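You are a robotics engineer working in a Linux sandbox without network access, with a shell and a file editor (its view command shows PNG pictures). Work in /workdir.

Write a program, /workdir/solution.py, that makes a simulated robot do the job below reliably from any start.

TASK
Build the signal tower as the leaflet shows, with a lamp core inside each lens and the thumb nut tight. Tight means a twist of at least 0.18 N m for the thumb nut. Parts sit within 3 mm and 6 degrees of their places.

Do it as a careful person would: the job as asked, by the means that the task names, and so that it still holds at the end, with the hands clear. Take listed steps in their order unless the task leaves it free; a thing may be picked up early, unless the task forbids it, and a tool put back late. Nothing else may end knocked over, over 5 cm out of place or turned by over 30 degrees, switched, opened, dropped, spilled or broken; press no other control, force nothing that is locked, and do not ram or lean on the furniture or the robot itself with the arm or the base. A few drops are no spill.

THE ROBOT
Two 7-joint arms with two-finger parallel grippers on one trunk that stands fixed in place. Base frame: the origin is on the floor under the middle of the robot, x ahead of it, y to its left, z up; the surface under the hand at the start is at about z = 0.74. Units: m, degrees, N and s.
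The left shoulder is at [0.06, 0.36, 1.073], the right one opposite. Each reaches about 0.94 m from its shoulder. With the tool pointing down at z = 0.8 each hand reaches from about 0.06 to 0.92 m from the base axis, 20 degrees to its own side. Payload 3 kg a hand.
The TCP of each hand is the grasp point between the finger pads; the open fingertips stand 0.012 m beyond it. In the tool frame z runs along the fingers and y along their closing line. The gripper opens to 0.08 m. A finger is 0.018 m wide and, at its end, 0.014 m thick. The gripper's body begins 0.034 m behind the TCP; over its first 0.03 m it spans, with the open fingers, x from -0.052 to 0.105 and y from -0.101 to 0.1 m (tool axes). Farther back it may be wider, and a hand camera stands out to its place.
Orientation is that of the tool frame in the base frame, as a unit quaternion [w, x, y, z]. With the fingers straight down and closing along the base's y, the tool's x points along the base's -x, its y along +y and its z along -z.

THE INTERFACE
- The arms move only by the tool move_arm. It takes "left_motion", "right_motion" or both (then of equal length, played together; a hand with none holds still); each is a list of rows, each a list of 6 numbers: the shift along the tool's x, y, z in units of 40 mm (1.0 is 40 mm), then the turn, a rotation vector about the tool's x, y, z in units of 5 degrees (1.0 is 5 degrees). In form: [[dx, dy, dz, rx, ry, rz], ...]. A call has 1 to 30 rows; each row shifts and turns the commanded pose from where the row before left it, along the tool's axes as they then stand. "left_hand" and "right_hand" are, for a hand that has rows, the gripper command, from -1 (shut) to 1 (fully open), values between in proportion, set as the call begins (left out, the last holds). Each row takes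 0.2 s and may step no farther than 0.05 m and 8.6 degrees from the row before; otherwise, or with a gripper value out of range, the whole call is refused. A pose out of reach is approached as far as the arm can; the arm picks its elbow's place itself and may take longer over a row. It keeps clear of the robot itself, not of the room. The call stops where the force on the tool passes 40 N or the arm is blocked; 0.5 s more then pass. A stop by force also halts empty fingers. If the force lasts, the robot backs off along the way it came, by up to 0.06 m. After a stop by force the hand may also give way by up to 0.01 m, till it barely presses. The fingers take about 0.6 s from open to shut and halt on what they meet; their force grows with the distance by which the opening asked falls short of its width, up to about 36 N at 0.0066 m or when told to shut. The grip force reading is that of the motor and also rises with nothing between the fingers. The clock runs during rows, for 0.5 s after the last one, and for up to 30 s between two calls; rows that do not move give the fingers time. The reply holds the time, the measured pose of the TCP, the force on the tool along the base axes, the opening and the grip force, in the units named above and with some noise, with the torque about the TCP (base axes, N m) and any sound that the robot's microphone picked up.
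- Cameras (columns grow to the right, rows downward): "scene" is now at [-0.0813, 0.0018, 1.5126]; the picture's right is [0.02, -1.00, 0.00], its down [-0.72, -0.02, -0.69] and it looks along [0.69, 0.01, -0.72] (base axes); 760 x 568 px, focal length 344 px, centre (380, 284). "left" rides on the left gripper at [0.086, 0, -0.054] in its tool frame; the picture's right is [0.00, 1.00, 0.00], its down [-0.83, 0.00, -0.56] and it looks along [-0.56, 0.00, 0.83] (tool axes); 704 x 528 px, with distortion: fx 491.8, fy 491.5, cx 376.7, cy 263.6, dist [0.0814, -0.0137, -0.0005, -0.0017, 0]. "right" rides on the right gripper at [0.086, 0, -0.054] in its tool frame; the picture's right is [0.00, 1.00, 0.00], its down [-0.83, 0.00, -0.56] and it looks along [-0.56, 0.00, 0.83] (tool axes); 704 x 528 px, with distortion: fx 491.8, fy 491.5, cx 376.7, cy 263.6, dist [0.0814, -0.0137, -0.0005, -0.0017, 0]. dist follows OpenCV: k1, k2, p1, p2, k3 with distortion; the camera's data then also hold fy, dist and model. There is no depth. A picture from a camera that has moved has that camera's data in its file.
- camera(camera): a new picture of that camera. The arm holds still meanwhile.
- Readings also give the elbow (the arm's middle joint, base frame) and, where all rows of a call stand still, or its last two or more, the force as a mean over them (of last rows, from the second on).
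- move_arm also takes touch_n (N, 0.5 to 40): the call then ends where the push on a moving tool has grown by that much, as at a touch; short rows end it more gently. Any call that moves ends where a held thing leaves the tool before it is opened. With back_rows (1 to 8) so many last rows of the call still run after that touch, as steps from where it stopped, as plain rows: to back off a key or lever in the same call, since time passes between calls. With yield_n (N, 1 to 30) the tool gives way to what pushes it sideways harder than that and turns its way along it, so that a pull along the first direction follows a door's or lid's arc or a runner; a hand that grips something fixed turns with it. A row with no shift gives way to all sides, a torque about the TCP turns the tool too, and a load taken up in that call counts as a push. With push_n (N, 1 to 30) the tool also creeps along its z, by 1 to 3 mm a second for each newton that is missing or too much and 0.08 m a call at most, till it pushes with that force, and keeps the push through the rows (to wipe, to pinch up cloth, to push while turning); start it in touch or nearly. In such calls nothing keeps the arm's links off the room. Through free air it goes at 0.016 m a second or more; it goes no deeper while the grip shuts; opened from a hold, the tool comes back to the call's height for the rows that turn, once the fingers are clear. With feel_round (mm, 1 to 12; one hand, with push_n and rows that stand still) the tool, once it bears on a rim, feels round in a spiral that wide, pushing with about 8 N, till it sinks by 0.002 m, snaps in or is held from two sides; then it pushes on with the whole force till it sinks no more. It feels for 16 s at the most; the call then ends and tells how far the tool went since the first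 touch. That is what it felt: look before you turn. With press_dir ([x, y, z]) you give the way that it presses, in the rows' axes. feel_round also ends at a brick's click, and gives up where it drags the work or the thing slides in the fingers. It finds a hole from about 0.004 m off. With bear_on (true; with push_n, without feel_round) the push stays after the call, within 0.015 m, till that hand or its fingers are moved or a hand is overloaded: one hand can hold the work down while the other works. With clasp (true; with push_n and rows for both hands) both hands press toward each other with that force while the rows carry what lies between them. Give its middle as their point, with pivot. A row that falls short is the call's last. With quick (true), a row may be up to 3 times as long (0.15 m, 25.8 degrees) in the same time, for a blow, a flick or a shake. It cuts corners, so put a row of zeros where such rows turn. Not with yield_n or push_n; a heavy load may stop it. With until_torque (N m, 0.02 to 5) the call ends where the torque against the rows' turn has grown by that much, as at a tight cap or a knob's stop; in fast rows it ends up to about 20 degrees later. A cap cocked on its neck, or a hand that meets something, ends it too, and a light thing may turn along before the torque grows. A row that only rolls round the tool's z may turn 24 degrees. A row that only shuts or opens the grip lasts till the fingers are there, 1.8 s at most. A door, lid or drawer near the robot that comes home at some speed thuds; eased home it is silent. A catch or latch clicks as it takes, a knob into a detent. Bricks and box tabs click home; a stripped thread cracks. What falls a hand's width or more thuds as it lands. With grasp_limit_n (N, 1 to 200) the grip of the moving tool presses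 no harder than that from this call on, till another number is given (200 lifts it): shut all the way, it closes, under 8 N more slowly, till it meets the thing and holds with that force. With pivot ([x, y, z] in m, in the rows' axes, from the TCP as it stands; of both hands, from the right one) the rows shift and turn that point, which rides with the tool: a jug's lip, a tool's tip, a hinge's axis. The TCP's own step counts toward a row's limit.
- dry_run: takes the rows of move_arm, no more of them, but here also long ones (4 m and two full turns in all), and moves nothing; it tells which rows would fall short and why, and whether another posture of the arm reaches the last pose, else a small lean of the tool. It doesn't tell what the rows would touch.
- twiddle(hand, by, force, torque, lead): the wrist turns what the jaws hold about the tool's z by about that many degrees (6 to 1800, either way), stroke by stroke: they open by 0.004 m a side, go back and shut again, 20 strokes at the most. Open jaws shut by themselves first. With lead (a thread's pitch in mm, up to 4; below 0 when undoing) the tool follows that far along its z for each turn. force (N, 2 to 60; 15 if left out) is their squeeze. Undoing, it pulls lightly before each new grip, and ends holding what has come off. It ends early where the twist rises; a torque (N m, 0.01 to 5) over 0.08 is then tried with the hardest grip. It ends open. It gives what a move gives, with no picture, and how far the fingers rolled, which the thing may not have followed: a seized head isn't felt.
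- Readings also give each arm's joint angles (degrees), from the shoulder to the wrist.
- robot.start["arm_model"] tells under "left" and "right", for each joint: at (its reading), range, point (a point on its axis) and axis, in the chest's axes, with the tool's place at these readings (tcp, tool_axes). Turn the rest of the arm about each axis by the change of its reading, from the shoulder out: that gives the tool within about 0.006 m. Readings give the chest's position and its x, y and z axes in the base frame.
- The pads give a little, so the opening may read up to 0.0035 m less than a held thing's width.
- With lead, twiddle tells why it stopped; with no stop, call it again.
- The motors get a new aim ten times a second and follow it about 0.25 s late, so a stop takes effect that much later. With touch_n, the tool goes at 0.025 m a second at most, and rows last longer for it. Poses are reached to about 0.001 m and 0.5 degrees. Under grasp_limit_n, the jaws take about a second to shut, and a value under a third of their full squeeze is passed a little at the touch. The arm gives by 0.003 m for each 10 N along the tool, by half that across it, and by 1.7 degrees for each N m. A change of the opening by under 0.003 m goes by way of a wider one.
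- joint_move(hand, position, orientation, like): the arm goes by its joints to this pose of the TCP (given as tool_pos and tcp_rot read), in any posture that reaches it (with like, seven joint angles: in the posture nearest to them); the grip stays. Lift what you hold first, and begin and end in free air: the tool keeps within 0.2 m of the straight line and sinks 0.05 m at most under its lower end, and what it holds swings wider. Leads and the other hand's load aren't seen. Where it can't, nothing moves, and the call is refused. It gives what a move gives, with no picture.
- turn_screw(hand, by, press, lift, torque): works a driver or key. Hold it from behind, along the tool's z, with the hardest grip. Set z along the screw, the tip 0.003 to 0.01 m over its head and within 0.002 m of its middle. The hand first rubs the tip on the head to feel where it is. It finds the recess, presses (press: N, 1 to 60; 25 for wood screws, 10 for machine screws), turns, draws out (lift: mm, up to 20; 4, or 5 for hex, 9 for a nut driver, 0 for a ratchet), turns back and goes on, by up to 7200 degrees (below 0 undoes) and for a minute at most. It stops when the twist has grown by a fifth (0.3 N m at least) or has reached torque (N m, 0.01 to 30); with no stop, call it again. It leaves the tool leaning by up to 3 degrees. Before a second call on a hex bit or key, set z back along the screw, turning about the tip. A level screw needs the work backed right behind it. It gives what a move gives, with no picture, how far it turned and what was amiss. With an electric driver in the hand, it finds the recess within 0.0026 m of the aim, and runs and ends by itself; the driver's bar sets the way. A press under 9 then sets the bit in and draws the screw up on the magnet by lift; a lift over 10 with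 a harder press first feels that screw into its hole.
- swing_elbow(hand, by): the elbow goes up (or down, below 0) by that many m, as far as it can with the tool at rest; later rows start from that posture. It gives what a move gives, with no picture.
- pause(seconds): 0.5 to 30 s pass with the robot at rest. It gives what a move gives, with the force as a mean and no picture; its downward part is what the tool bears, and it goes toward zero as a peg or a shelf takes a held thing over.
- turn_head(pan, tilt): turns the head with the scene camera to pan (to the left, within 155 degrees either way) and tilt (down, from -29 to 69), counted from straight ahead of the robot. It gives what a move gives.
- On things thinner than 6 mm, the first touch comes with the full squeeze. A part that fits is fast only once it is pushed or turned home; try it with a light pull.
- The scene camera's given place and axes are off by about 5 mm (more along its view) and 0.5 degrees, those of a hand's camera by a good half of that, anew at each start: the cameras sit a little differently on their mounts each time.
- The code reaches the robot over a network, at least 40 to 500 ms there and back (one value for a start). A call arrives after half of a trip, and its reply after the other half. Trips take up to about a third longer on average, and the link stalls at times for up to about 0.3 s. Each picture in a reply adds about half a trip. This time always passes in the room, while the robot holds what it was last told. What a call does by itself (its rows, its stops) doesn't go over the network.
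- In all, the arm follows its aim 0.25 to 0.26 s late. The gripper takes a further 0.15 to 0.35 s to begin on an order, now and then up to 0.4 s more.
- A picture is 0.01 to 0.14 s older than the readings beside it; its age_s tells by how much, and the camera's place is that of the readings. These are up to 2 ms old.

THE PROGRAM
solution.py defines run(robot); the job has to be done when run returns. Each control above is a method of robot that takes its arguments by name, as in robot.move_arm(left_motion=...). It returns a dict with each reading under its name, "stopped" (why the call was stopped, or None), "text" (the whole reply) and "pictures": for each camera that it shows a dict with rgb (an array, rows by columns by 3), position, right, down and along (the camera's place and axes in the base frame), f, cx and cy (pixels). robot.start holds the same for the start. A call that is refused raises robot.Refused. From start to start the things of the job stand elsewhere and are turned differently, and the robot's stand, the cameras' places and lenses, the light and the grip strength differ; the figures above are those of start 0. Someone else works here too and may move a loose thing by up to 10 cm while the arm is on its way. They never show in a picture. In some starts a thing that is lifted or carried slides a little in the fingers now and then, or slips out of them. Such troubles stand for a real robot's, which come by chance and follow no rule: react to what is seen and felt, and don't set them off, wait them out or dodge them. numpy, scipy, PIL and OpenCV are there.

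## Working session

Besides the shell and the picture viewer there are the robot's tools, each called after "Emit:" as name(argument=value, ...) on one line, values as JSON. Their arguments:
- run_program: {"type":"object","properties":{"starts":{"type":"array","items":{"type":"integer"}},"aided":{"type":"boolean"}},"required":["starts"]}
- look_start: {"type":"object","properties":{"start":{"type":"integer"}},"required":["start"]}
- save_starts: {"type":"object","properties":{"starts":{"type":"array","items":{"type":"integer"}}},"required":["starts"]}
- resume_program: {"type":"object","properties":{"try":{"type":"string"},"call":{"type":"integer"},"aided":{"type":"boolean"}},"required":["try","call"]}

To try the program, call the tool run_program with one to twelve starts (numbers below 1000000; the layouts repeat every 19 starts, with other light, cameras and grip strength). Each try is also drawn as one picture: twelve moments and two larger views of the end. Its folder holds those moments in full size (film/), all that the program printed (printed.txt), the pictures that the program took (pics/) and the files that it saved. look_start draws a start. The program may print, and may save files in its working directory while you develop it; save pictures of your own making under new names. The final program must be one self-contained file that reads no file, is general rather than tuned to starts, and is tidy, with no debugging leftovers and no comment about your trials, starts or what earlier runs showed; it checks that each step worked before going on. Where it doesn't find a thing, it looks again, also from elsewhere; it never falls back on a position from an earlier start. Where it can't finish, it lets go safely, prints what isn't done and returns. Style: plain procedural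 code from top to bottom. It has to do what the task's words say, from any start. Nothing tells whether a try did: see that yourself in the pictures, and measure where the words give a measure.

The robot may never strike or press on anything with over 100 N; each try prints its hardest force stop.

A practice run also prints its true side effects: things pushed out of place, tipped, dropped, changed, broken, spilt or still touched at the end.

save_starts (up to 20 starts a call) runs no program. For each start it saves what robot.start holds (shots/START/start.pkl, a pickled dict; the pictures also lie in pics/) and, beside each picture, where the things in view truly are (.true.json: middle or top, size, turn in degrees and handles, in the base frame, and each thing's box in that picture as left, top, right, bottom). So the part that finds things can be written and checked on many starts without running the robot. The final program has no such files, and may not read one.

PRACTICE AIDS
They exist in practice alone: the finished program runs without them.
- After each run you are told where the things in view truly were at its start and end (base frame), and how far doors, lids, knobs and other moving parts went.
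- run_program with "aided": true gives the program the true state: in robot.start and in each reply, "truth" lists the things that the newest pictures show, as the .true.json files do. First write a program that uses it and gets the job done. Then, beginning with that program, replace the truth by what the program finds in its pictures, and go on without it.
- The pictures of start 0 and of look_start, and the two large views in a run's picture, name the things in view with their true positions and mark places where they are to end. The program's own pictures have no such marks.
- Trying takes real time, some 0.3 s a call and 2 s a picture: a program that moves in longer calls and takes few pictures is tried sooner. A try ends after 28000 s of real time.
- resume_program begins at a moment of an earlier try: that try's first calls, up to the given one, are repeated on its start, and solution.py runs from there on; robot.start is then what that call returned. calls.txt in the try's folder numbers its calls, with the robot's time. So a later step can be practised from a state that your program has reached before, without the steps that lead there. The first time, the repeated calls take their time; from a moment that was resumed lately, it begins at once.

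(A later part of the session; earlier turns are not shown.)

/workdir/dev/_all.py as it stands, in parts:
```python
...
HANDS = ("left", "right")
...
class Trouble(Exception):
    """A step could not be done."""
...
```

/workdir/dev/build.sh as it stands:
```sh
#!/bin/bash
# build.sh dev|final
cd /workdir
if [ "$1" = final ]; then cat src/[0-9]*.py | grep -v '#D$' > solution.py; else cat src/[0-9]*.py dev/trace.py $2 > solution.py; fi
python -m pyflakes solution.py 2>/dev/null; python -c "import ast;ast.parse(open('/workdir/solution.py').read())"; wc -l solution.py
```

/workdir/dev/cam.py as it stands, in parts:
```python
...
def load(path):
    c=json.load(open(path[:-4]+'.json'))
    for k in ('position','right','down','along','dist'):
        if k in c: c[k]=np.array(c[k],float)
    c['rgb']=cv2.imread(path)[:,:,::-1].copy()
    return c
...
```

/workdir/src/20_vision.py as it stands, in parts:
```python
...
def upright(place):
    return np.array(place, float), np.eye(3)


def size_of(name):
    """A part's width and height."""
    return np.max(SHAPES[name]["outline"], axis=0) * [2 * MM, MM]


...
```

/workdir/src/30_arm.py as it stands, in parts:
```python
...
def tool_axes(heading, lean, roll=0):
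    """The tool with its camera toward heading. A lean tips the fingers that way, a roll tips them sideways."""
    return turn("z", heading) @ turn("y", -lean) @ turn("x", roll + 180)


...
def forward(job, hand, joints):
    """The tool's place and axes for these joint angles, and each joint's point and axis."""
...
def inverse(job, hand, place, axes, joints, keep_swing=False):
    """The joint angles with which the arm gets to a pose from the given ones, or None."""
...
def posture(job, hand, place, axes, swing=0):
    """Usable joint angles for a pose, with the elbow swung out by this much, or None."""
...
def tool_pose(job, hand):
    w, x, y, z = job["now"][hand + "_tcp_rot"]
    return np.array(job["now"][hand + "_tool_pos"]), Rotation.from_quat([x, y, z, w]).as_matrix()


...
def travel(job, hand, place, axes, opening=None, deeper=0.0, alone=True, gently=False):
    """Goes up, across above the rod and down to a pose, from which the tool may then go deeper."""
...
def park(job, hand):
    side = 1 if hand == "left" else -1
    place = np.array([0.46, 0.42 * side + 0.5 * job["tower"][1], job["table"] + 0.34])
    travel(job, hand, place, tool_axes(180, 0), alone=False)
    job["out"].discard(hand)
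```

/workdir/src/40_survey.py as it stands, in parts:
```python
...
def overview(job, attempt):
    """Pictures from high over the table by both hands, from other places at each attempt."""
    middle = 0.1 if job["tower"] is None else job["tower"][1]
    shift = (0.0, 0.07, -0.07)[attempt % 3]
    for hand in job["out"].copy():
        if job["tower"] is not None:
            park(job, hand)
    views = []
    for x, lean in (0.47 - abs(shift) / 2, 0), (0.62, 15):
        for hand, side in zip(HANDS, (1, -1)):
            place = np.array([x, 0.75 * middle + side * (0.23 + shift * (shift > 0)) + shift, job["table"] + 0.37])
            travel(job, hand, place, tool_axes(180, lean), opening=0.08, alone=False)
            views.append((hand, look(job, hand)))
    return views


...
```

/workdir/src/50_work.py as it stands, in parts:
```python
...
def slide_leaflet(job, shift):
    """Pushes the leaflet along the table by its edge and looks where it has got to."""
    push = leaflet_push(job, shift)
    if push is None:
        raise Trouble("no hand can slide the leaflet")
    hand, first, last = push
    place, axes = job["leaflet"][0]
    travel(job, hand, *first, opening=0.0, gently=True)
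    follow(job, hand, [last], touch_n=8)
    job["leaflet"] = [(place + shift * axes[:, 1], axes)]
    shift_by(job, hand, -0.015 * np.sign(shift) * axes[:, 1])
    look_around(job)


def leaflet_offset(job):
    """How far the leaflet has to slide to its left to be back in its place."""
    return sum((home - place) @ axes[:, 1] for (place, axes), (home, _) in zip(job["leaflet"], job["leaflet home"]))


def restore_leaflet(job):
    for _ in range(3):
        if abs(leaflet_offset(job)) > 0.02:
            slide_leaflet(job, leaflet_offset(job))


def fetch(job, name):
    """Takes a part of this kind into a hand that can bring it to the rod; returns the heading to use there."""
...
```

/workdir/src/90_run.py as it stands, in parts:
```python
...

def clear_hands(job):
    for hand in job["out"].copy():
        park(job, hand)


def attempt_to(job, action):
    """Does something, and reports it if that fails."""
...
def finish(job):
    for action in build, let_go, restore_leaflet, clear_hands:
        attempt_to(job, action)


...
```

```bash
cd /workdir; python3 - <<'E'
def sub(path,a,b,count=1):
    s=open(path).read(); assert a in s,(path,a); open(path,'w').write(s.replace(a,b,count))
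W='src/50_work.py'
sub(W,'''    place, axes = job["leaflet"][0]
    travel(job, hand, *first''','''    place, axes = job["leaflet"][0]
    clear_hands(job)
    travel(job, hand, *first''')
sub(W,'''            slide_leaflet(job, leaflet_offset(job))
''','''            slide_leaflet(job, leaflet_offset(job))
    if abs(leaflet_offset(job)) > 0.02:
        raise Trouble("the leaflet is not back in its place")
''')
sub('src/90_run.py','''def clear_hands(job):
    for hand in job["out"].copy():
        park(job, hand)


''','')
open('src/30_arm.py','a').write('''

def clear_hands(job):
    for hand in sorted(job["out"]):
        park(job, hand)
''')
sub('src/40_survey.py','''    for hand in job["out"].copy():
        if job["tower"] is not None:
            park(job, hand)
''','''    if job["tower"] is not None:
        clear_hands(job)
''')
E
dev/build.sh dev; sleep 150; cat /tmp/p1.txt /tmp/p2.txt
```

```text
1532 solution.py
5 worst 212  105s 1:green lens@[42, -81] c=173 r h90 l62 a0 r0 | 6:MOVE lamp core@[82, 21] c=211 l h170 l0 a0 r24 | 9:SLIDE -0.10 c=314 | 9:top cover@[228, 260] c=182 l h150 l-15 a0 r0
6 worst 81  92s 6:SLIDE -0.10 c=222
3 worst 157  19s 6:MOVE lamp core@[171, 278] c=157 l h120 l-10 a25 r0
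11 worst 319  42s 0:MOVE lamp core@[97, -10] c=319 l h180 l0 a0 r-24 | 1:MOVE green lens@[83, 69] c=152 l h190 l0 a-11 r0
4 worst 230  104s 6:MOVE lamp core@[87, -49] c=229 r h310 l0 a0 r24
12 worst 303  116s 5:MOVE divider disc@[93, -20] c=302 r h200 l-10 a10 r0 | 6:MOVE lamp core@[96, 54] c=154 l h190 l-10 a-25 r0
15 worst 246  59s 0:MOVE lamp core@[90, -5] c=246 r h200 l-10 a25 r0
```

```bash
cd /workdir; cat > dev/t_mock.py <<'E'
exec(open('/workdir/dev/lib.py').read())
import random
class Mock:
    class Refused(Exception): pass
    def __init__(s,job):
        s.job=job; s.q={h:posture(job,h,np.array([0.5,0.3*k,1.1]),tool_axes(180,0)) for h,k in zip(HANDS,(1,-1))}
        s.p={h:forward(job,h,s.q[h])[:2] for h in HANDS}; s.gap={h:0.08 for h in HANDS}; s.n=0; s.width=0; s.worst=1
    def read(s):
        r={'stopped':None,'text':'','time':s.n}; s.n+=1
        for h in HANDS:
            x,y,z,w=Rotation.from_matrix(s.p[h][1]).as_quat()
            r.update({h+'_tool_pos':s.p[h][0].tolist(),h+'_tcp_rot':[w,x,y,z],h+'_finger_gap':s.gap[h],h+'_grasp_force':0,h+'_joint angles':s.q[h].tolist(),h+'_torque':[0,0,0.3]})
        return r
    def move_arm(s,**k):
        for h in HANDS:
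            if h+'_hand' in k: s.gap[h]=max((k[h+'_hand']+1)*0.04,s.width if 'grasp_limit_n' in k else 0)
            for row in k.get(h+'_motion',[]):
                assert np.linalg.norm(row[:3])*0.04<=0.05 and (np.linalg.norm(row[3:])*5<=8.6 or not any(row[:5]))
                p,R=s.p[h]; s.p[h]=p+R@np.array(row[:3])*0.04,R@Rotation.from_rotvec(np.radians(np.array(row[3:])*5)).as_matrix()
                q=inverse(s.job,h,*s.p[h],s.q[h])
                if q is None: print('   no ik',h,s.p[h][0])
                else: s.q[h]=q
        return s.read()
    def joint_move(s,hand,position,orientation,like): s.q[hand]=np.array(like); print('   joint_move'); return s.read()
    def twiddle(s,**k): return s.read()
def checkpoint(j,i): print('step',i,j['robot'].n)
def trace(j,w,d):
    if w.startswith('plan'): print('  ',w,{k:(np.round(v,2) if not isinstance(v,str) else v) for k,v in d.items() if k!='part'})
def look(job,hand): return {'tool':tool_pose(job,hand)}
def last_look(job,hand,part,name): job['robot'].width=size_of(name)[0]; return np.zeros(3)
def measure_held(job,view): return random.random()>FAIL
def sight_rod(job,hand,view,hiding=()): return job['foot'][hand]
def fit_on_rod(views,name,home): return upright(home+[0.004*(random.random()<FAIL and name.endswith('lens')),0,0]),0.9*(name.endswith('lens') or job['held'] is None and not any(p['name']==name and abs(p['place'][2]-job['table'])<0.01 and p['scores'].get(name)==1.0 for p in job['loose']))
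def look_around(job,attempt=0): clear_hands(job); print('   look around')
FAIL=float(sys.argv[2]); random.seed(1)
old=pickle.load(open(f'/tmp/job_{sys.argv[1]}.pkl','rb'))
job={**old,'step':0,'leaflet home':old['leaflet'],'out':set(),'held':None}; job['robot']=Mock(job); job['now']=job['robot'].read()
finish(job); print(job['step'],leaflet_offset(job))
E
timeout 500 python3 dev/t_mock.py 5 0 > /tmp/m1.txt 2>&1 & timeout 500 python3 dev/t_mock.py 11 0.25 > /tmp/m2.txt 2>&1; wait; cut -c1-250 /tmp/m1.txt | grep -v "'cost': np.float64([0-9]\{2\}\." ; cut -c1-250 /tmp/m2.txt | grep -v "'cost': np.float64([0-9]\{2\}\."
```

```text
step 0 1
step 1 10
   plan green lens {'cost': np.float64(173.63), 'hand': 'right', 'heading': np.int64(90), 'lean': np.int64(62), 'aside': np.float64(0.0), 'roll': np.int64(0), 'name': 'green lens', 'goal heading': np.int64(110), 'at': array([ 0.69, -0.06,  0.74])}
step 2 23
   look around
step 3 46
   plan lamp core {'cost': np.float64(143.88), 'hand': 'left', 'heading': np.int64(70), 'lean': np.int64(45), 'aside': np.float64(0.0), 'roll': np.int64(0), 'name': 'lamp core', 'goal heading': np.int64(40), 'at': array([ 0.61, -0.04,  0.74])}
step 4 56
step 5 70
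   plan divider disc {'cost': np.float64(316.65), 'hand': 'left', 'heading': np.int64(220), 'lean': np.int64(-30), 'aside': np.float64(-0.01), 'roll': np.int64(0), 'name': 'divider disc', 'slide': np.float64(-0.1), 'at': array([0.88, 0.28, 0.74])}
   joint_move
   look around
   plan divider disc {'cost': np.float64(194.03), 'hand': 'left', 'heading': np.int64(220), 'lean': np.int64(-30), 'aside': np.float64(-0.01), 'roll': np.int64(0), 'name': 'top cover', 'goal heading': np.int64(40), 'spot': array([0.51, 0.14, 0.74]), 
Step 6, divider disc: no divider disc was found where a hand can take it
   look around
Step 6, divider disc: no divider disc was found where a hand can take it
   look around
Step 6, divider disc: no divider disc was found where a hand can take it
   look around
Step 6, divider disc: no divider disc was found where a hand can take it
   look around
Step 6, divider disc: no divider disc was found where a hand can take it
   look around
Step 6, divider disc: no divider disc was found where a hand can take it
Not done: the divider disc could not be put in place
   look around
5 0.0
step 0 1
   plan lamp core {'cost': np.float64(319.13), 'hand': 'left', 'heading': np.int64(180), 'lean': np.int64(0), 'aside': np.float64(0.0), 'roll': np.int64(-24), 'name': 'lamp core', 'goal heading': np.int64(200), 'spot': array([0.55, 0.15, 0.74]), 'at'
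   joint_move
   joint_move
Step 1, lamp core: the lamp core lies oddly in the hand
   look around
   look around
   look around
Step 1, lamp core: the lamp core lies oddly in the hand
   look around
step 1 75
   plan green lens {'cost': np.float64(152.47), 'hand': 'left', 'heading': np.int64(190), 'lean': np.int64(0), 'aside': np.float64(-0.01), 'roll': np.int64(0), 'name': 'green lens', 'goal heading': np.int64(130), 'spot': array([0.55, 0.15, 0.74]), 'a
   joint_move
step 2 98
   look around
step 3 120
Step 4, lamp core: no lamp core was found where a hand can take it
   look around
Step 4, lamp core: no lamp core was found where a hand can take it
   look around
Step 4, lamp core: no lamp core was found where a hand can take it
   look around
Step 4, lamp core: no lamp core was found where a hand can take it
   look around
Step 4, lamp core: no lamp core was found where a hand can take it
   look around
Step 4, lamp core: no lamp core was found where a hand can take it
Not done: the lamp core could not be put in place
3 0.0
```

```bash
cd /workdir; sed -i 's/,0.9\*(name.endswith.*$/,0.9/' dev/t_mock.py; timeout 500 python3 dev/t_mock.py 6 0 > /tmp/m1.txt 2>&1 & timeout 500 python3 dev/t_mock.py 2 0.4 > /tmp/m2.txt 2>&1; wait; cut -c1-150 /tmp/m1.txt | grep -v "'cost': np.float64([0-9]\{2\}\." ; cut -c1-150 /tmp/m2.txt | grep -v "'cost': np.float64([0-9]\{2\}\."
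```

```text
step 0 1
step 1 10
step 2 23
step 3 32
step 4 42
step 5 55
step 6 64
   plan lamp core {'cost': np.float64(222.72), 'hand': 'left', 'heading': np.int64(220), 'lean': np.int64(-10), 'aside': np.float64(0.0), 'roll': np.i
   joint_move
   look around
   look around
step 7 86
step 8 98
step 9 107
step 10 116
11 0.0
step 0 1
Step 1, lamp core: the lamp core lies oddly in the hand
   joint_move
step 1 17
step 2 30
step 3 40
step 4 49
Step 5, orange lens: the orange lens lies oddly in the hand
step 5 66
step 6 75
Step 7, lamp core: the lamp core lies oddly in the hand
step 7 89
step 8 102
step 9 112
Step 10, top cover: the top cover lies oddly in the hand
step 10 127
11 0.0
```

```bash
cd /workdir; dev/build.sh dev
```

```text
1532 solution.py
```

Emit:
run_program(starts=[22,23,24,25,28,30,31,14,34,35,36,29])

```text
start 22: the program ran to its end; ended at 663 s after 311 calls; force stops 0; side effects: none; picture: runs/016_start22/film.png
truly, at the start (base frame, m): lamp core middle [0.595, 0.18, 0.752], turned -57.0 degrees; green lens middle [0.598, 0.024, 0.755], turned 51.0 degrees; divider disc middle [0.578, -0.168, 0.747], turned -134.0 degrees; lamp core middle [0.869, 0.352, 0.752], turned 123.0 degrees; orange lens middle [0.729, 0.316, 0.755], turned -94.0 degrees; divider disc middle [0.662, 0.399, 0.747], turned 19.0 degrees; lamp core middle [0.735, 0.25, 0.752], turned 166.0 degrees; red lens middle [0.772, 0.167, 0.755], turned 111.0 degrees; buzzer middle [0.693, -0.112, 0.752], turned 142.0 degrees; top cover middle [0.663, 0.225, 0.747], turned 40.0 degrees; thumb nut middle [0.587, -0.069, 0.748], turned -69.0 degrees
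truly, at the end (base frame, m): green lens middle [0.698, 0.075, 0.79], turned 50.0 degrees; divider disc middle [0.698, 0.075, 0.846], turned -120.0 degrees; orange lens middle [0.699, 0.075, 0.828], turned -126.0 degrees; divider disc middle [0.698, 0.075, 0.809], turned -2.0 degrees; red lens middle [0.698, 0.076, 0.865], turned 65.0 degrees; buzzer middle [0.697, 0.076, 0.89], turned 146.0 degrees; top cover middle [0.697, 0.075, 0.909], turned 22.0 degrees; thumb nut middle [0.698, 0.075, 0.924], turned 151.0 degrees; grey t-shirt middle [0.565, -0.542, 0.75]; black lead middle [0.621, 0.494, 0.743]; white lead middle [0.621, 0.602, 0.743]; black plug middle [0.733, 0.467, 0.747], turned -90.0 degrees; black plug middle [0.733, 0.521, 0.747], turned -90.0 degrees; white plug middle [0.732, 0.575, 0.747], turned -90.0 degrees
 agree=[0.72, 0.0, 0.0]
 658.3 SEAT score=0.919 off=[0.055, -0.387, -0.345] tilt=0.337
   659.5 move l n=2 p=[696.4, 74.9, 979.3] hd=89 ln=-0.3 gap=42.6 F=[0.0, -0.6, -0.3] T=0.03 q=[9, 32, 18, 88, -11, 61, -61]   
   663.1 move l n=15 p=[457.4, 457.1, 1082.4] hd=-180 ln=-0.6 gap=42.6 F=[0.4, -0.4, 0.5] T=-0.01 q=[-12, -25, -2, 143, -1, 62, -13]   
The signal tower is built and its nut is tight.

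start 23: the program ran to its end; ended at 613 s after 301 calls; force stops 0; side effects: none; picture: runs/016_start23/film.png
truly, at the start (base frame, m): lamp core middle [0.601, 0.238, 0.752], turned 154.0 degrees; green lens middle [0.756, 0.009, 0.755], turned -102.0 degrees; divider disc middle [0.582, -0.184, 0.747], turned -156.0 degrees; lamp core middle [0.719, 0.371, 0.752], turned -150.0 degrees; orange lens middle [0.695, 0.277, 0.755], turned 144.0 degrees; divider disc middle [0.721, 0.437, 0.747], turned 84.0 degrees; lamp core middle [0.784, 0.076, 0.752], turned 132.0 degrees; red lens middle [0.614, 0.145, 0.755], turned 36.0 degrees; buzzer middle [0.622, -0.048, 0.752], turned 5.0 degrees; top cover middle [0.59, 0.43, 0.747], turned 112.0 degrees; thumb nut middle [0.551, 0.06, 0.748], turned 164.0 degrees; black lead middle [0.621, 0.544, 0.743]
truly, at the end (base frame, m): green lens middle [0.699, 0.126, 0.79], turned -82.0 degrees; divider disc middle [0.698, 0.125, 0.809], turned -146.0 degrees; orange lens middle [0.698, 0.125, 0.828], turned 132.0 degrees; divider disc middle [0.699, 0.126, 0.847], turned 49.0 degrees; red lens middle [0.699, 0.126, 0.865], turned 36.0 degrees; buzzer middle [0.699, 0.125, 0.89], turned 12.0 degrees; top cover middle [0.698, 0.125, 0.909], turned 88.0 degrees; thumb nut middle [0.57, 0.092, 0.753], turned -157.0 degrees; grey t-shirt middle [0.565, -0.492, 0.75]; black lead middle [0.621, 0.544, 0.743]; white lead middle [0.621, 0.652, 0.743]; black plug middle [0.733, 0.517, 0.747], turned -90.0 degrees; black plug middle [0.733, 0.571, 0.747], turned -90.0 degrees
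 11, thumb nut: the thumb nut is no longer where it was
Not done: the thumb nut could not be put in place
   609.5 move l n=6 p=[571.2, 95.8, 981.0] hd=-160 ln=-0.3 gap=42.9 F=[0.0, 0.3, -0.5] T=-0.04 q=[-1, 12, 30, 119, -8, 51, 53]   
   612.9 move l n=14 p=[463.1, 483.0, 1079.2] hd=180 ln=-0.0 gap=42.9 F=[0.3, 0.0, -0.2] T=-0.02 q=[-24, -22, 7, 141, 3, 62, -20]   
Still to be fitted: thumb nut

start 24: the program ran to its end; ended at 935 s after 334 calls; force stops 0; side effects: none; picture: runs/016_start24/film.png
truly, at the start (base frame, m): lamp core middle [0.611, -0.039, 0.752], turned -33.0 degrees; green lens middle [0.69, -0.055, 0.755], turned -58.0 degrees; divider disc middle [0.524, -0.178, 0.747], turned 27.0 degrees; lamp core middle [0.729, 0.046, 0.752], turned -65.0 degrees; orange lens middle [0.521, 0.232, 0.755], turned -13.0 degrees; divider disc middle [0.522, 0.065, 0.747], turned 61.0 degrees; lamp core middle [0.709, 0.184, 0.752], turned -116.0 degrees; red lens middle [0.612, -0.262, 0.755], turned -39.0 degrees; buzzer middle [0.638, -0.146, 0.752], turned -88.0 degrees; top cover middle [0.874, 0.285, 0.747], turned -106.0 degrees; thumb nut middle [0.68, 0.117, 0.748], turned 69.0 degrees; black lead middle [0.571, 0.444, 0.743]; black plug middle [0.683, 0.417, 0.747], turned -90.0 degrees
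truly, at the end (base frame, m): green lens middle [0.648, 0.025, 0.79], turned -38.0 degrees; divider disc middle [0.648, 0.025, 0.809], turned 59.0 degrees; orange lens middle [0.648, 0.025, 0.828], turned 135.0 degrees; divider disc middle [0.648, 0.025, 0.847], turned 40.0 degrees; red lens middle [0.648, 0.025, 0.865], turned 138.0 degrees; buzzer middle [0.647, 0.025, 0.89], turned -74.0 degrees; top cover middle [0.647, 0.025, 0.909], turned 178.0 degrees; thumb nut middle [0.648, 0.025, 0.924], turned 9.0 degrees; black lead middle [0.571, 0.444, 0.743]; white lead middle [0.571, 0.552, 0.743]; grey t-shirt middle [0.515, -0.592, 0.75]; black plug middle [0.683, 0.417, 0.747], turned -90.0 degrees; black plug middle [0.683, 0.471, 0.747], turned -90.0 degrees; white plug middle [0.683, 0.525, 0.747], turned -90.0 degrees; white plug middle [0.682, 0.579, 0.747], turned -90.0 degrees; red plug middle [0.683, 0.635, 0.747], turned -90.0 degrees
9, 0, 0] agree=[0.72, 0.0, 0.0]
 929.1 SEAT score=0.883 off=[0.356, 0.055, 0.156] tilt=0.558
   930.5 move l n=2 p=[648.4, 26.0, 978.7] hd=169 ln=0.3 gap=42.4 F=[-0.4, -0.3, 0.3] T=-0.01 q=[24, 28, 7, 94, -4, 59, 21]   
   934.5 move l n=16 p=[458.1, 431.3, 1078.5] hd=-180 ln=-0.2 gap=42.4 F=[-0.5, 0.2, 0.6] T=0.0 q=[0, -26, -9, 144, -4, 62, -6]   
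The signal tower is built and its nut is tight.

start 25: the program ran to its end; ended at 724 s after 321 calls; force stops 0; side effects: none; picture: runs/016_start25/film.png
truly, at the start (base frame, m): lamp core middle [0.684, 0.333, 0.752], turned -169.0 degrees; green lens middle [0.669, -0.126, 0.755], turned -142.0 degrees; divider disc middle [0.555, 0.015, 0.747], turned -80.0 degrees; lamp core middle [0.846, 0.385, 0.752], turned 87.0 degrees; orange lens middle [0.687, 0.448, 0.755], turned -112.0 degrees; divider disc middle [0.508, 0.107, 0.747], turned 169.0 degrees; lamp core middle [0.623, 0.042, 0.752], turned 98.0 degrees; red lens middle [0.658, 0.267, 0.755], turned 103.0 degrees; buzzer middle [0.507, -0.068, 0.752], turned 29.0 degrees; top cover middle [0.565, 0.274, 0.747], turned 85.0 degrees; thumb nut middle [0.761, -0.117, 0.748], turned -22.0 degrees; black lead middle [0.571, 0.544, 0.743]; black plug middle [0.683, 0.517, 0.747], turned -90.0 degrees; black plug middle [0.683, 0.571, 0.747], turned -90.0 degrees; white lead middle [0.571, 0.652, 0.743]
truly, at the end (base frame, m): green lens middle [0.648, 0.125, 0.79], turned -2.0 degrees; divider disc middle [0.648, 0.125, 0.846], turned -75.0 degrees; orange lens middle [0.648, 0.125, 0.828], turned 56.0 degrees; divider disc middle [0.648, 0.125, 0.809], turned 179.0 degrees; red lens middle [0.648, 0.125, 0.865], turned 97.0 degrees; buzzer middle [0.648, 0.125, 0.89], turned 40.0 degrees; top cover middle [0.648, 0.124, 0.909], turned 27.0 degrees; thumb nut middle [0.648, 0.125, 0.924], turned -67.0 degrees; black lead middle [0.571, 0.544, 0.743]; grey t-shirt middle [0.515, -0.492, 0.75]; white lead middle [0.571, 0.652, 0.743]; black plug middle [0.683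, 0.517, 0.747], turned -90.0 degrees; black plug middle [0.683, 0.571, 0.747], turned -90.0 degrees; white plug middle [0.682, 0.625, 0.747], turned -90.0 degrees; white plug middle [0.682, 0.679, 0.747], turned -90.0 degrees
9, 0, 0] agree=[0.72, 0.0, 0.0]
 718.9 SEAT score=0.89 off=[0.238, 0.204, -0.372] tilt=0.54
   720.1 move r n=2 p=[646.6, 125.8, 979.0] hd=-104 ln=-0.2 gap=43.0 F=[0.2, 0.3, 0.4] T=0.02 q=[30, 47, 16, 64, -12, 71, -31]   
   724.4 move r n=17 p=[461.1, -358.3, 1080.7] hd=180 ln=0.2 gap=43.0 F=[0.1, 0.4, 0.3] T=0.01 q=[2, -26, -2, 144, -1, 62, 1]   
The signal tower is built and its nut is tight.

start 28: the program ran to its end; ended at 878 s after 360 calls; force stops 0; side effects: none; picture: runs/016_start28/film.png
truly, at the start (base frame, m): lamp core middle [0.611, 0.419, 0.752], turned -171.0 degrees; green lens middle [0.678, -0.095, 0.755], turned 63.0 degrees; divider disc middle [0.708, 0.02, 0.747], turned -20.0 degrees; lamp core middle [0.574, -0.038, 0.752], turned 35.0 degrees; orange lens middle [0.605, 0.268, 0.755], turned 133.0 degrees; divider disc middle [0.555, 0.355, 0.747], turned 57.0 degrees; lamp core middle [0.764, 0.358, 0.752], turned 86.0 degrees; red lens middle [0.799, 0.06, 0.755], turned 8.0 degrees; buzzer middle [0.781, 0.201, 0.752], turned 45.0 degrees; top cover middle [0.633, 0.152, 0.747], turned 51.0 degrees; thumb nut middle [0.555, 0.126, 0.748], turned -153.0 degrees
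truly, at the end (base frame, m): green lens middle [0.698, 0.125, 0.79], turned 53.0 degrees; divider disc middle [0.698, 0.125, 0.809], turned -55.0 degrees; orange lens middle [0.699, 0.125, 0.828], turned -177.0 degrees; divider disc middle [0.698, 0.125, 0.847], turned -21.0 degrees; red lens middle [0.698, 0.125, 0.865], turned -46.0 degrees; buzzer middle [0.697, 0.126, 0.89], turned -43.0 degrees; top cover middle [0.698, 0.124, 0.909], turned 115.0 degrees; thumb nut middle [0.698, 0.125, 0.924], turned 77.0 degrees; grey t-shirt middle [0.565, -0.492, 0.75]; black lead middle [0.621, 0.544, 0.743]; white lead middle [0.621, 0.652, 0.743]; black plug middle [0.733, 0.517, 0.747], turned -90.0 degrees; black plug middle [0.733, 0.571, 0.747], turned -90.0 degrees
 agree=[0.72, 0.0, 0.0]
 871.7 SEAT score=0.946 off=[0.046, -0.615, -0.04] tilt=0.585
   873.6 move l n=2 p=[698.2, 126.1, 979.5] hd=85 ln=-0.1 gap=42.8 F=[0.7, -0.4, -0.4] T=-0.01 q=[3, 29, 20, 94, -11, 59, -68]   
   877.5 move l n=15 p=[457.3, 483.7, 1078.5] hd=-180 ln=-0.1 gap=42.8 F=[0.1, -0.4, -0.3] T=0.01 q=[-17, -23, -1, 142, 0, 62, -17]   
The signal tower is built and its nut is tight.

start 30: the program ran to its end; ended at 665 s after 261 calls; force stops 0; side effects: none; picture: runs/016_start30/film.png
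truly, at the start (base frame, m): lamp core middle [0.565, 0.259, 0.752], turned 161.0 degrees; green lens middle [0.78, 0.245, 0.755], turned 2.0 degrees; divider disc middle [0.664, -0.106, 0.747], turned 86.0 degrees; lamp core middle [0.792, 0.167, 0.752], turned 6.0 degrees; orange lens middle [0.784, 0.43, 0.755], turned -37.0 degrees; divider disc middle [0.657, 0.068, 0.747], turned 81.0 degrees; lamp core middle [0.744, 0.319, 0.752], turned 5.0 degrees; red lens middle [0.706, -0.016, 0.755], turned -162.0 degrees; buzzer middle [0.586, -0.025, 0.752], turned -145.0 degrees; top cover middle [0.667, 0.341, 0.747], turned 26.0 degrees; thumb nut middle [0.632, 0.271, 0.748], turned 43.0 degrees; leaflet middle [0.907, 0.144, 0.883], turned -87.0 degrees
truly, at the end (base frame, m): green lens middle [0.698, 0.175, 0.79], turned -180.0 degrees; divider disc middle [0.698, 0.175, 0.809], turned 105.0 degrees; orange lens middle [0.698, 0.175, 0.828], turned 47.0 degrees; divider disc middle [0.698, 0.175, 0.847], turned 87.0 degrees; red lens middle [0.698, 0.175, 0.865], turned 65.0 degrees; buzzer middle [0.698, 0.175, 0.89], turned -129.0 degrees; top cover middle [0.698, 0.175, 0.909], turned -49.0 degrees; thumb nut middle [0.698, 0.175, 0.924], turned -63.0 degrees; grey t-shirt middle [0.565, -0.442, 0.75]; black lead middle [0.621, 0.594, 0.743]; white lead middle [0.621, 0.702, 0.743]; black plug middle [0.733, 0.567, 0.747], turned -90.0 degrees; black plug middle [0.732, 0.621, 0.747], turned -90.0 degrees
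0, 0] agree=[0.72, 0.0, 0.0]
 660.0 SEAT score=0.87 off=[0.233, -0.364, -0.089] tilt=0.356
   661.1 move l n=2 p=[697.3, 175.0, 980.2] hd=99 ln=-0.2 gap=42.6 F=[0.4, -0.6, 0.0] T=0.0 q=[2, 26, 16, 98, -8, 58, -60]   
   665.3 move l n=14 p=[459.7, 507.6, 1080.1] hd=-180 ln=0.0 gap=42.6 F=[0.1, -0.2, 0.3] T=0.03 q=[-17, -22, -3, 140, -1, 62, -19]   
The signal tower is built and its nut is tight.

start 31: the program ran to its end; ended at 721 s after 293 calls; force stops 0; side effects: none; picture: runs/016_start31/film.png
truly, at the start (base frame, m): lamp core middle [0.745, 0.19, 0.752], turned -47.0 degrees; green lens middle [0.711, -0.348, 0.755], turned -123.0 degrees; divider disc middle [0.741, -0.145, 0.747], turned 26.0 degrees; lamp core middle [0.742, -0.071, 0.752], turned -152.0 degrees; orange lens middle [0.536, 0.023, 0.755], turned 70.0 degrees; divider disc middle [0.535, -0.134, 0.747], turned 118.0 degrees; lamp core middle [0.6, -0.006, 0.752], turned -113.0 degrees; red lens middle [0.544, -0.34, 0.755], turned -130.0 degrees; buzzer middle [0.634, -0.269, 0.752], turned 96.0 degrees; top cover middle [0.673, 0.113, 0.747], turned -165.0 degrees; thumb nut middle [0.707, -0.221, 0.748], turned -160.0 degrees; black lead middle [0.571, 0.294, 0.743]; black plug middle [0.683, 0.267, 0.747], turned -90.0 degrees; black plug middle [0.683, 0.321, 0.747], turned -90.0 degrees; white plug middle [0.683, 0.375, 0.747], turned -90.0 degrees; white lead middle [0.571, 0.402, 0.743]
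truly, at the end (base frame, m): lamp core middle [0.648, -0.125, 0.827], turned -139.0 degrees; green lens middle [0.648, -0.124, 0.79], turned -103.0 degrees; divider disc middle [0.648, -0.125, 0.846], turned -154.0 degrees; lamp core middle [0.648, -0.125, 0.865], turned -88.0 degrees; orange lens middle [0.647, -0.125, 0.828], turned 59.0 degrees; divider disc middle [0.648, -0.125, 0.809], turned 168.0 degrees; red lens middle [0.648, -0.126, 0.865], turned -126.0 degrees; buzzer middle [0.647, -0.125, 0.89], turned 98.0 degrees; top cover middle [0.647, -0.125, 0.909], turned 176.0 degrees; thumb nut middle [0.648, -0.125, 0.924], turned -8.0 degrees; white lead middle [0.571, 0.402, 0.743]; black lead middle [0.571, 0.294, 0.743]; white plug middle [0.683, 0.375, 0.747], turned -90.0 degrees; black plug middle [0.683, 0.321, 0.747], turned -90.0 degrees; white plug middle [0.683, 0.429, 0.747], turned -90.0 degrees; black plug middle [0.683, 0.267, 0.747], turned -90.0 degrees
gree=[0.72, 0.0, 0.0]
 715.9 SEAT score=0.865 off=[0.417, 0.275, -0.121] tilt=0.472
   717.2 move r n=2 p=[646.0, -123.9, 979.2] hd=-124 ln=0.1 gap=42.8 F=[-0.1, -1.1, 0.1] T=0.01 q=[8, 20, 16, 106, -7, 55, -30]   
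   720.7 move r n=14 p=[464.2, -484.7, 1079.5] hd=-180 ln=-0.3 gap=42.8 F=[-0.6, 0.4, 0.5] T=0.03 q=[-13, -22, -4, 141, -2, 61, -16]   
The signal tower is built and its nut is tight.

start 14: the program ran to its end; ended at 702 s after 358 calls; force stops 0; side effects: none; picture: runs/016_start14/film.png
truly, at the start (base frame, m): lamp core middle [0.782, 0.43, 0.752], turned -12.0 degrees; green lens middle [0.691, 0.035, 0.755], turned 11.0 degrees; divider disc middle [0.641, 0.317, 0.747], turned -109.0 degrees; lamp core middle [0.76, 0.214, 0.752], turned -14.0 degrees; orange lens middle [0.562, 0.182, 0.755], turned -81.0 degrees; divider disc middle [0.75, 0.298, 0.747], turned 14.0 degrees; lamp core middle [0.605, 0.395, 0.752], turned 0.0 degrees; red lens middle [0.687, -0.191, 0.755], turned 79.0 degrees; buzzer middle [0.605, -0.114, 0.752], turned -159.0 degrees; top cover middle [0.615, 0.458, 0.747], turned -33.0 degrees; thumb nut middle [0.678, 0.206, 0.748], turned -174.0 degrees
truly, at the end (base frame, m): green lens middle [0.697, 0.125, 0.79], turned 21.0 degrees; divider disc middle [0.698, 0.125, 0.846], turned -144.0 degrees; orange lens middle [0.698, 0.125, 0.828], turned 116.0 degrees; divider disc middle [0.698, 0.125, 0.809], turned -16.0 degrees; red lens middle [0.698, 0.125, 0.865], turned 119.0 degrees; buzzer middle [0.698, 0.126, 0.89], turned -153.0 degrees; top cover middle [0.697, 0.125, 0.909], turned -57.0 degrees; thumb nut middle [0.698, 0.125, 0.924], turned -2.0 degrees; grey t-shirt middle [0.565, -0.492, 0.75]; black lead middle [0.621, 0.544, 0.743]; white lead middle [0.621, 0.652, 0.743]; black plug middle [0.733, 0.517, 0.747], turned -90.0 degrees; black plug middle [0.733, 0.571, 0.747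], turned -90.0 degrees
 0] agree=[0.72, 0.0, 0.0]
 697.2 SEAT score=0.883 off=[-0.119, -0.495, -0.493] tilt=0.328
   698.4 move l n=2 p=[698.1, 126.6, 978.0] hd=86 ln=-0.0 gap=43.5 F=[0.5, -0.4, 0.1] T=0.0 q=[4, 29, 19, 93, -11, 60, -68]   
   702.0 move l n=15 p=[459.4, 481.2, 1081.4] hd=180 ln=0.0 gap=43.5 F=[0.5, -0.3, 0.3] T=0.01 q=[-16, -23, -1, 141, -1, 62, -16]   
The signal tower is built and its nut is tight.

start 34: the program ran to its end; ended at 804 s after 332 calls; force stops 0; side effects: none; picture: runs/016_start34/film.png
truly, at the start (base frame, m): lamp core middle [0.504, 0.024, 0.752], turned -112.0 degrees; green lens middle [0.612, -0.168, 0.755], turned -78.0 degrees; divider disc middle [0.744, 0.137, 0.747], turned 146.0 degrees; lamp core middle [0.738, 0.07, 0.752], turned -20.0 degrees; orange lens middle [0.735, 0.239, 0.755], turned -75.0 degrees; divider disc middle [0.499, 0.174, 0.747], turned 103.0 degrees; lamp core middle [0.494, 0.314, 0.752], turned 141.0 degrees; red lens middle [0.705, -0.222, 0.755], turned -147.0 degrees; buzzer middle [0.506, -0.247, 0.752], turned 86.0 degrees; top cover middle [0.575, 0.258, 0.747], turned 65.0 degrees; thumb nut middle [0.716, -0.015, 0.748], turned -172.0 degrees; black lead middle [0.571, 0.494, 0.743]
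truly, at the end (base frame, m): green lens middle [0.648, 0.075, 0.79], turned -69.0 degrees; divider disc middle [0.648, 0.076, 0.846], turned 72.0 degrees; orange lens middle [0.648, 0.076, 0.828], turned 33.0 degrees; divider disc middle [0.648, 0.075, 0.809], turned 81.0 degrees; lamp core middle [0.648, 0.076, 0.865], turned 85.0 degrees; red lens middle [0.649, 0.076, 0.865], turned 22.0 degrees; buzzer middle [0.648, 0.075, 0.89], turned 96.0 degrees; top cover middle [0.647, 0.076, 0.909], turned 64.0 degrees; thumb nut middle [0.648, 0.075, 0.924], turned 151.0 degrees; black lead middle [0.571, 0.494, 0.743]; grey t-shirt middle [0.515, -0.542, 0.75]; white lead middle [0.571, 0.602, 0.743]; black plug middle [0.683, 0.467, 0.747], turned -90.0 degrees; black plug middle [0.683, 0.521, 0.747], turned -90.0 degrees; white plug middle [0.682, 0.575, 0.747], turned -90.0 degrees; white plug middle [0.682, 0.629, 0.747], turned -90.0 degrees
 agree=[0.72, 0.0, 0.0]
 797.9 SEAT score=0.906 off=[0.172, 0.331, -0.195] tilt=0.434
   799.4 move r n=2 p=[648.3, 74.8, 979.8] hd=-108 ln=0.0 gap=43.6 F=[-0.5, -0.6, 0.5] T=0.01 q=[24, 40, 18, 76, -12, 66, -29]   
   803.5 move r n=17 p=[459.8, -381.8, 1080.0] hd=180 ln=0.1 gap=43.6 F=[-0.8, -0.9, -0.2] T=-0.01 q=[-2, -26, -1, 144, -1, 62, -2]   
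The signal tower is built and its nut is tight.

start 35: the program ran to its end; ended at 895 s after 357 calls; force stops 0; side effects: none; picture: runs/016_start35/film.png
truly, at the start (base frame, m): lamp core middle [0.73, 0.176, 0.752], turned 137.0 degrees; green lens middle [0.532, -0.075, 0.755], turned 82.0 degrees; divider disc middle [0.53, 0.102, 0.747], turned -154.0 degrees; lamp core middle [0.539, 0.194, 0.752], turned 7.0 degrees; orange lens middle [0.687, 0.257, 0.755], turned 74.0 degrees; divider disc middle [0.639, 0.167, 0.747], turned 108.0 degrees; lamp core middle [0.521, 0.016, 0.752], turned -95.0 degrees; red lens middle [0.616, -0.03, 0.755], turned -17.0 degrees; buzzer middle [0.503, -0.219, 0.752], turned 101.0 degrees; top cover middle [0.577, 0.32, 0.747], turned -110.0 degrees; thumb nut middle [0.697, -0.055, 0.748], turned -145.0 degrees; black lead middle [0.571, 0.494, 0.743]; black plug middle [0.683, 0.467, 0.747], turned -90.0 degrees
truly, at the end (base frame, m): green lens middle [0.649, 0.075, 0.79], turned -29.0 degrees; divider disc middle [0.648, 0.075, 0.809], turned 162.0 degrees; orange lens middle [0.648, 0.075, 0.828], turned -168.0 degrees; divider disc middle [0.649, 0.075, 0.847], turned 111.0 degrees; red lens middle [0.648, 0.075, 0.865], turned -24.0 degrees; buzzer middle [0.648, 0.076, 0.89], turned 122.0 degrees; top cover middle [0.648, 0.076, 0.909], turned 175.0 degrees; thumb nut middle [0.648, 0.075, 0.924], turned 49.0 degrees; black lead middle [0.571, 0.494, 0.743]; grey t-shirt middle [0.515, -0.542, 0.75]; white lead middle [0.571, 0.602, 0.743]; black plug middle [0.683, 0.467, 0.747], turned -90.0 degrees; black plug middle [0.683, 0.521, 0.747], turned -90.0 degrees; white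 plug middle [0.682, 0.575, 0.747], turned -90.0 degrees; white plug middle [0.682, 0.629, 0.747], turned -90.0 degrees
0] agree=[0.72, 0.0, 0.0]
 888.0 SEAT score=0.912 off=[0.24, 0.236, 0.143] tilt=0.618
   890.0 move r n=2 p=[649.5, 75.1, 978.6] hd=-107 ln=-0.3 gap=43.0 F=[-0.1, 0.1, -0.4] T=-0.02 q=[24, 39, 18, 76, -12, 66, -31]   
   894.5 move r n=17 p=[458.0, -383.3, 1081.1] hd=180 ln=0.1 gap=43.0 F=[-0.1, 0.8, -1.0] T=0.01 q=[-1, -27, -2, 144, -1, 62, -2]   
The signal tower is built and its nut is tight.

start 36: the program ran to its end; ended at 690 s after 282 calls; force stops 0; side effects: none; picture: runs/016_start36/film.png
truly, at the start (base frame, m): lamp core middle [0.628, 0.286, 0.752], turned 15.0 degrees; green lens middle [0.736, -0.117, 0.755], turned -172.0 degrees; divider disc middle [0.724, 0.152, 0.747], turned -11.0 degrees; lamp core middle [0.707, 0.448, 0.752], turned -104.0 degrees; orange lens middle [0.621, 0.36, 0.755], turned 179.0 degrees; divider disc middle [0.537, 0.303, 0.747], turned -162.0 degrees; lamp core middle [0.522, 0.489, 0.752], turned 5.0 degrees; red lens middle [0.518, 0.054, 0.755], turned -142.0 degrees; buzzer middle [0.524, -0.142, 0.752], turned -9.0 degrees; top cover middle [0.569, 0.216, 0.747], turned -122.0 degrees; thumb nut middle [0.727, -0.003, 0.748], turned 90.0 degrees
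truly, at the end (base frame, m): green lens middle [0.648, 0.126, 0.79], turned 38.0 degrees; divider disc middle [0.648, 0.126, 0.809], turned -97.0 degrees; orange lens middle [0.649, 0.125, 0.828], turned 179.0 degrees; divider disc middle [0.649, 0.125, 0.847], turned 154.0 degrees; red lens middle [0.649, 0.125, 0.865], turned 63.0 degrees; buzzer middle [0.649, 0.125, 0.89], turned 5.0 degrees; top cover middle [0.649, 0.124, 0.909], turned -148.0 degrees; thumb nut middle [0.648, 0.125, 0.924], turned 47.0 degrees; black lead middle [0.571, 0.544, 0.743]; grey t-shirt middle [0.515, -0.492, 0.75]; white lead middle [0.571, 0.652, 0.743]; black plug middle [0.683, 0.517, 0.747], turned -90.0 degrees; black plug middle [0.683, 0.571, 0.747], turned -90.0 degrees; white plug middle [0.683, 0.625, 0.747], turned -90.0 degrees; white plug middle [0.683, 0.679, 0.747], turned -90.0 degrees
 0] agree=[0.72, 0.0, 0.0]
 684.5 SEAT score=0.807 off=[0.166, 0.359, -0.217] tilt=0.797
   686.0 move r n=2 p=[646.2, 123.3, 978.7] hd=-105 ln=-0.2 gap=42.7 F=[0.2, -0.5, -0.1] T=0.03 q=[29, 46, 16, 64, -12, 71, -30]   
   690.2 move r n=17 p=[464.0, -357.2, 1081.5] hd=-180 ln=0.1 gap=42.7 F=[1.0, 0.3, 1.1] T=0.03 q=[3, -26, -2, 143, -1, 62, 1]   
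The signal tower is built and its nut is tight.

start 29: the program ran to its end; ended at 735 s after 309 calls; force stops 0; side effects: none; picture: runs/016_start29/film.png
truly, at the start (base frame, m): lamp core middle [0.54, -0.12, 0.752], turned 76.0 degrees; green lens middle [0.632, -0.146, 0.755], turned 178.0 degrees; divider disc middle [0.733, -0.213, 0.747], turned -154.0 degrees; lamp core middle [0.562, 0.302, 0.752], turned -134.0 degrees; orange lens middle [0.553, 0.19, 0.755], turned 45.0 degrees; divider disc middle [0.689, 0.069, 0.747], turned 100.0 degrees; lamp core middle [0.543, -0.203, 0.752], turned 41.0 degrees; red lens middle [0.541, -0.006, 0.755], turned -94.0 degrees; buzzer middle [0.588, 0.08, 0.752], turned -14.0 degrees; top cover middle [0.669, 0.194, 0.747], turned -34.0 degrees; thumb nut middle [0.73, -0.005, 0.748], turned 121.0 degrees; black lead middle [0.571, 0.394, 0.743]; black plug middle [0.683, 0.367, 0.747], turned -90.0 degrees; black plug middle [0.683, 0.421, 0.747], turned -90.0 degrees; white plug middle [0.683, 0.475, 0.747], turned -90.0 degrees; white lead middle [0.571, 0.502, 0.743]
truly, at the end (base frame, m): green lens middle [0.649, -0.025, 0.79], turned 178.0 degrees; divider disc middle [0.649, -0.025, 0.809], turned -125.0 degrees; orange lens middle [0.648, -0.024, 0.828], turned 5.0 degrees; divider disc middle [0.648, -0.025, 0.847], turned 158.0 degrees; red lens middle [0.648, -0.025, 0.865], turned 101.0 degrees; buzzer middle [0.648, -0.024, 0.89], turned -50.0 degrees; top cover middle [0.648, -0.024, 0.909], turned -59.0 degrees; thumb nut middle [0.648, -0.025, 0.924], turned -78.0 degrees; black lead middle [0.571, 0.394, 0.743]; white lead middle [0.571, 0.502, 0.743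]; grey t-shirt middle [0.515, -0.642, 0.75]; black plug middle [0.683, 0.421, 0.747], turned -90.0 degrees; black plug middle [0.683, 0.367, 0.747], turned -90.0 degrees; white plug middle [0.683, 0.475, 0.747], turned -90.0 degrees; white plug middle [0.683, 0.529, 0.747], turned -90.0 degrees; red plug middle [0.683, 0.585, 0.747], turned -90.0 degrees
 0] agree=[0.72, 0.0, 0.0]
 728.9 SEAT score=0.884 off=[0.13, 0.352, -0.084] tilt=0.466
   730.6 move r n=2 p=[648.1, -23.3, 980.1] hd=-114 ln=0.1 gap=43.5 F=[0.2, -0.1, 0.8] T=0.03 q=[16, 28, 17, 94, -10, 59, -30]   
   734.6 move r n=16 p=[462.5, -432.0, 1080.5] hd=-180 ln=0.0 gap=43.5 F=[0.5, -0.3, 0.1] T=0.02 q=[-7, -25, -3, 143, -1, 62, -9]   
The signal tower is built and its nut is tight.
```

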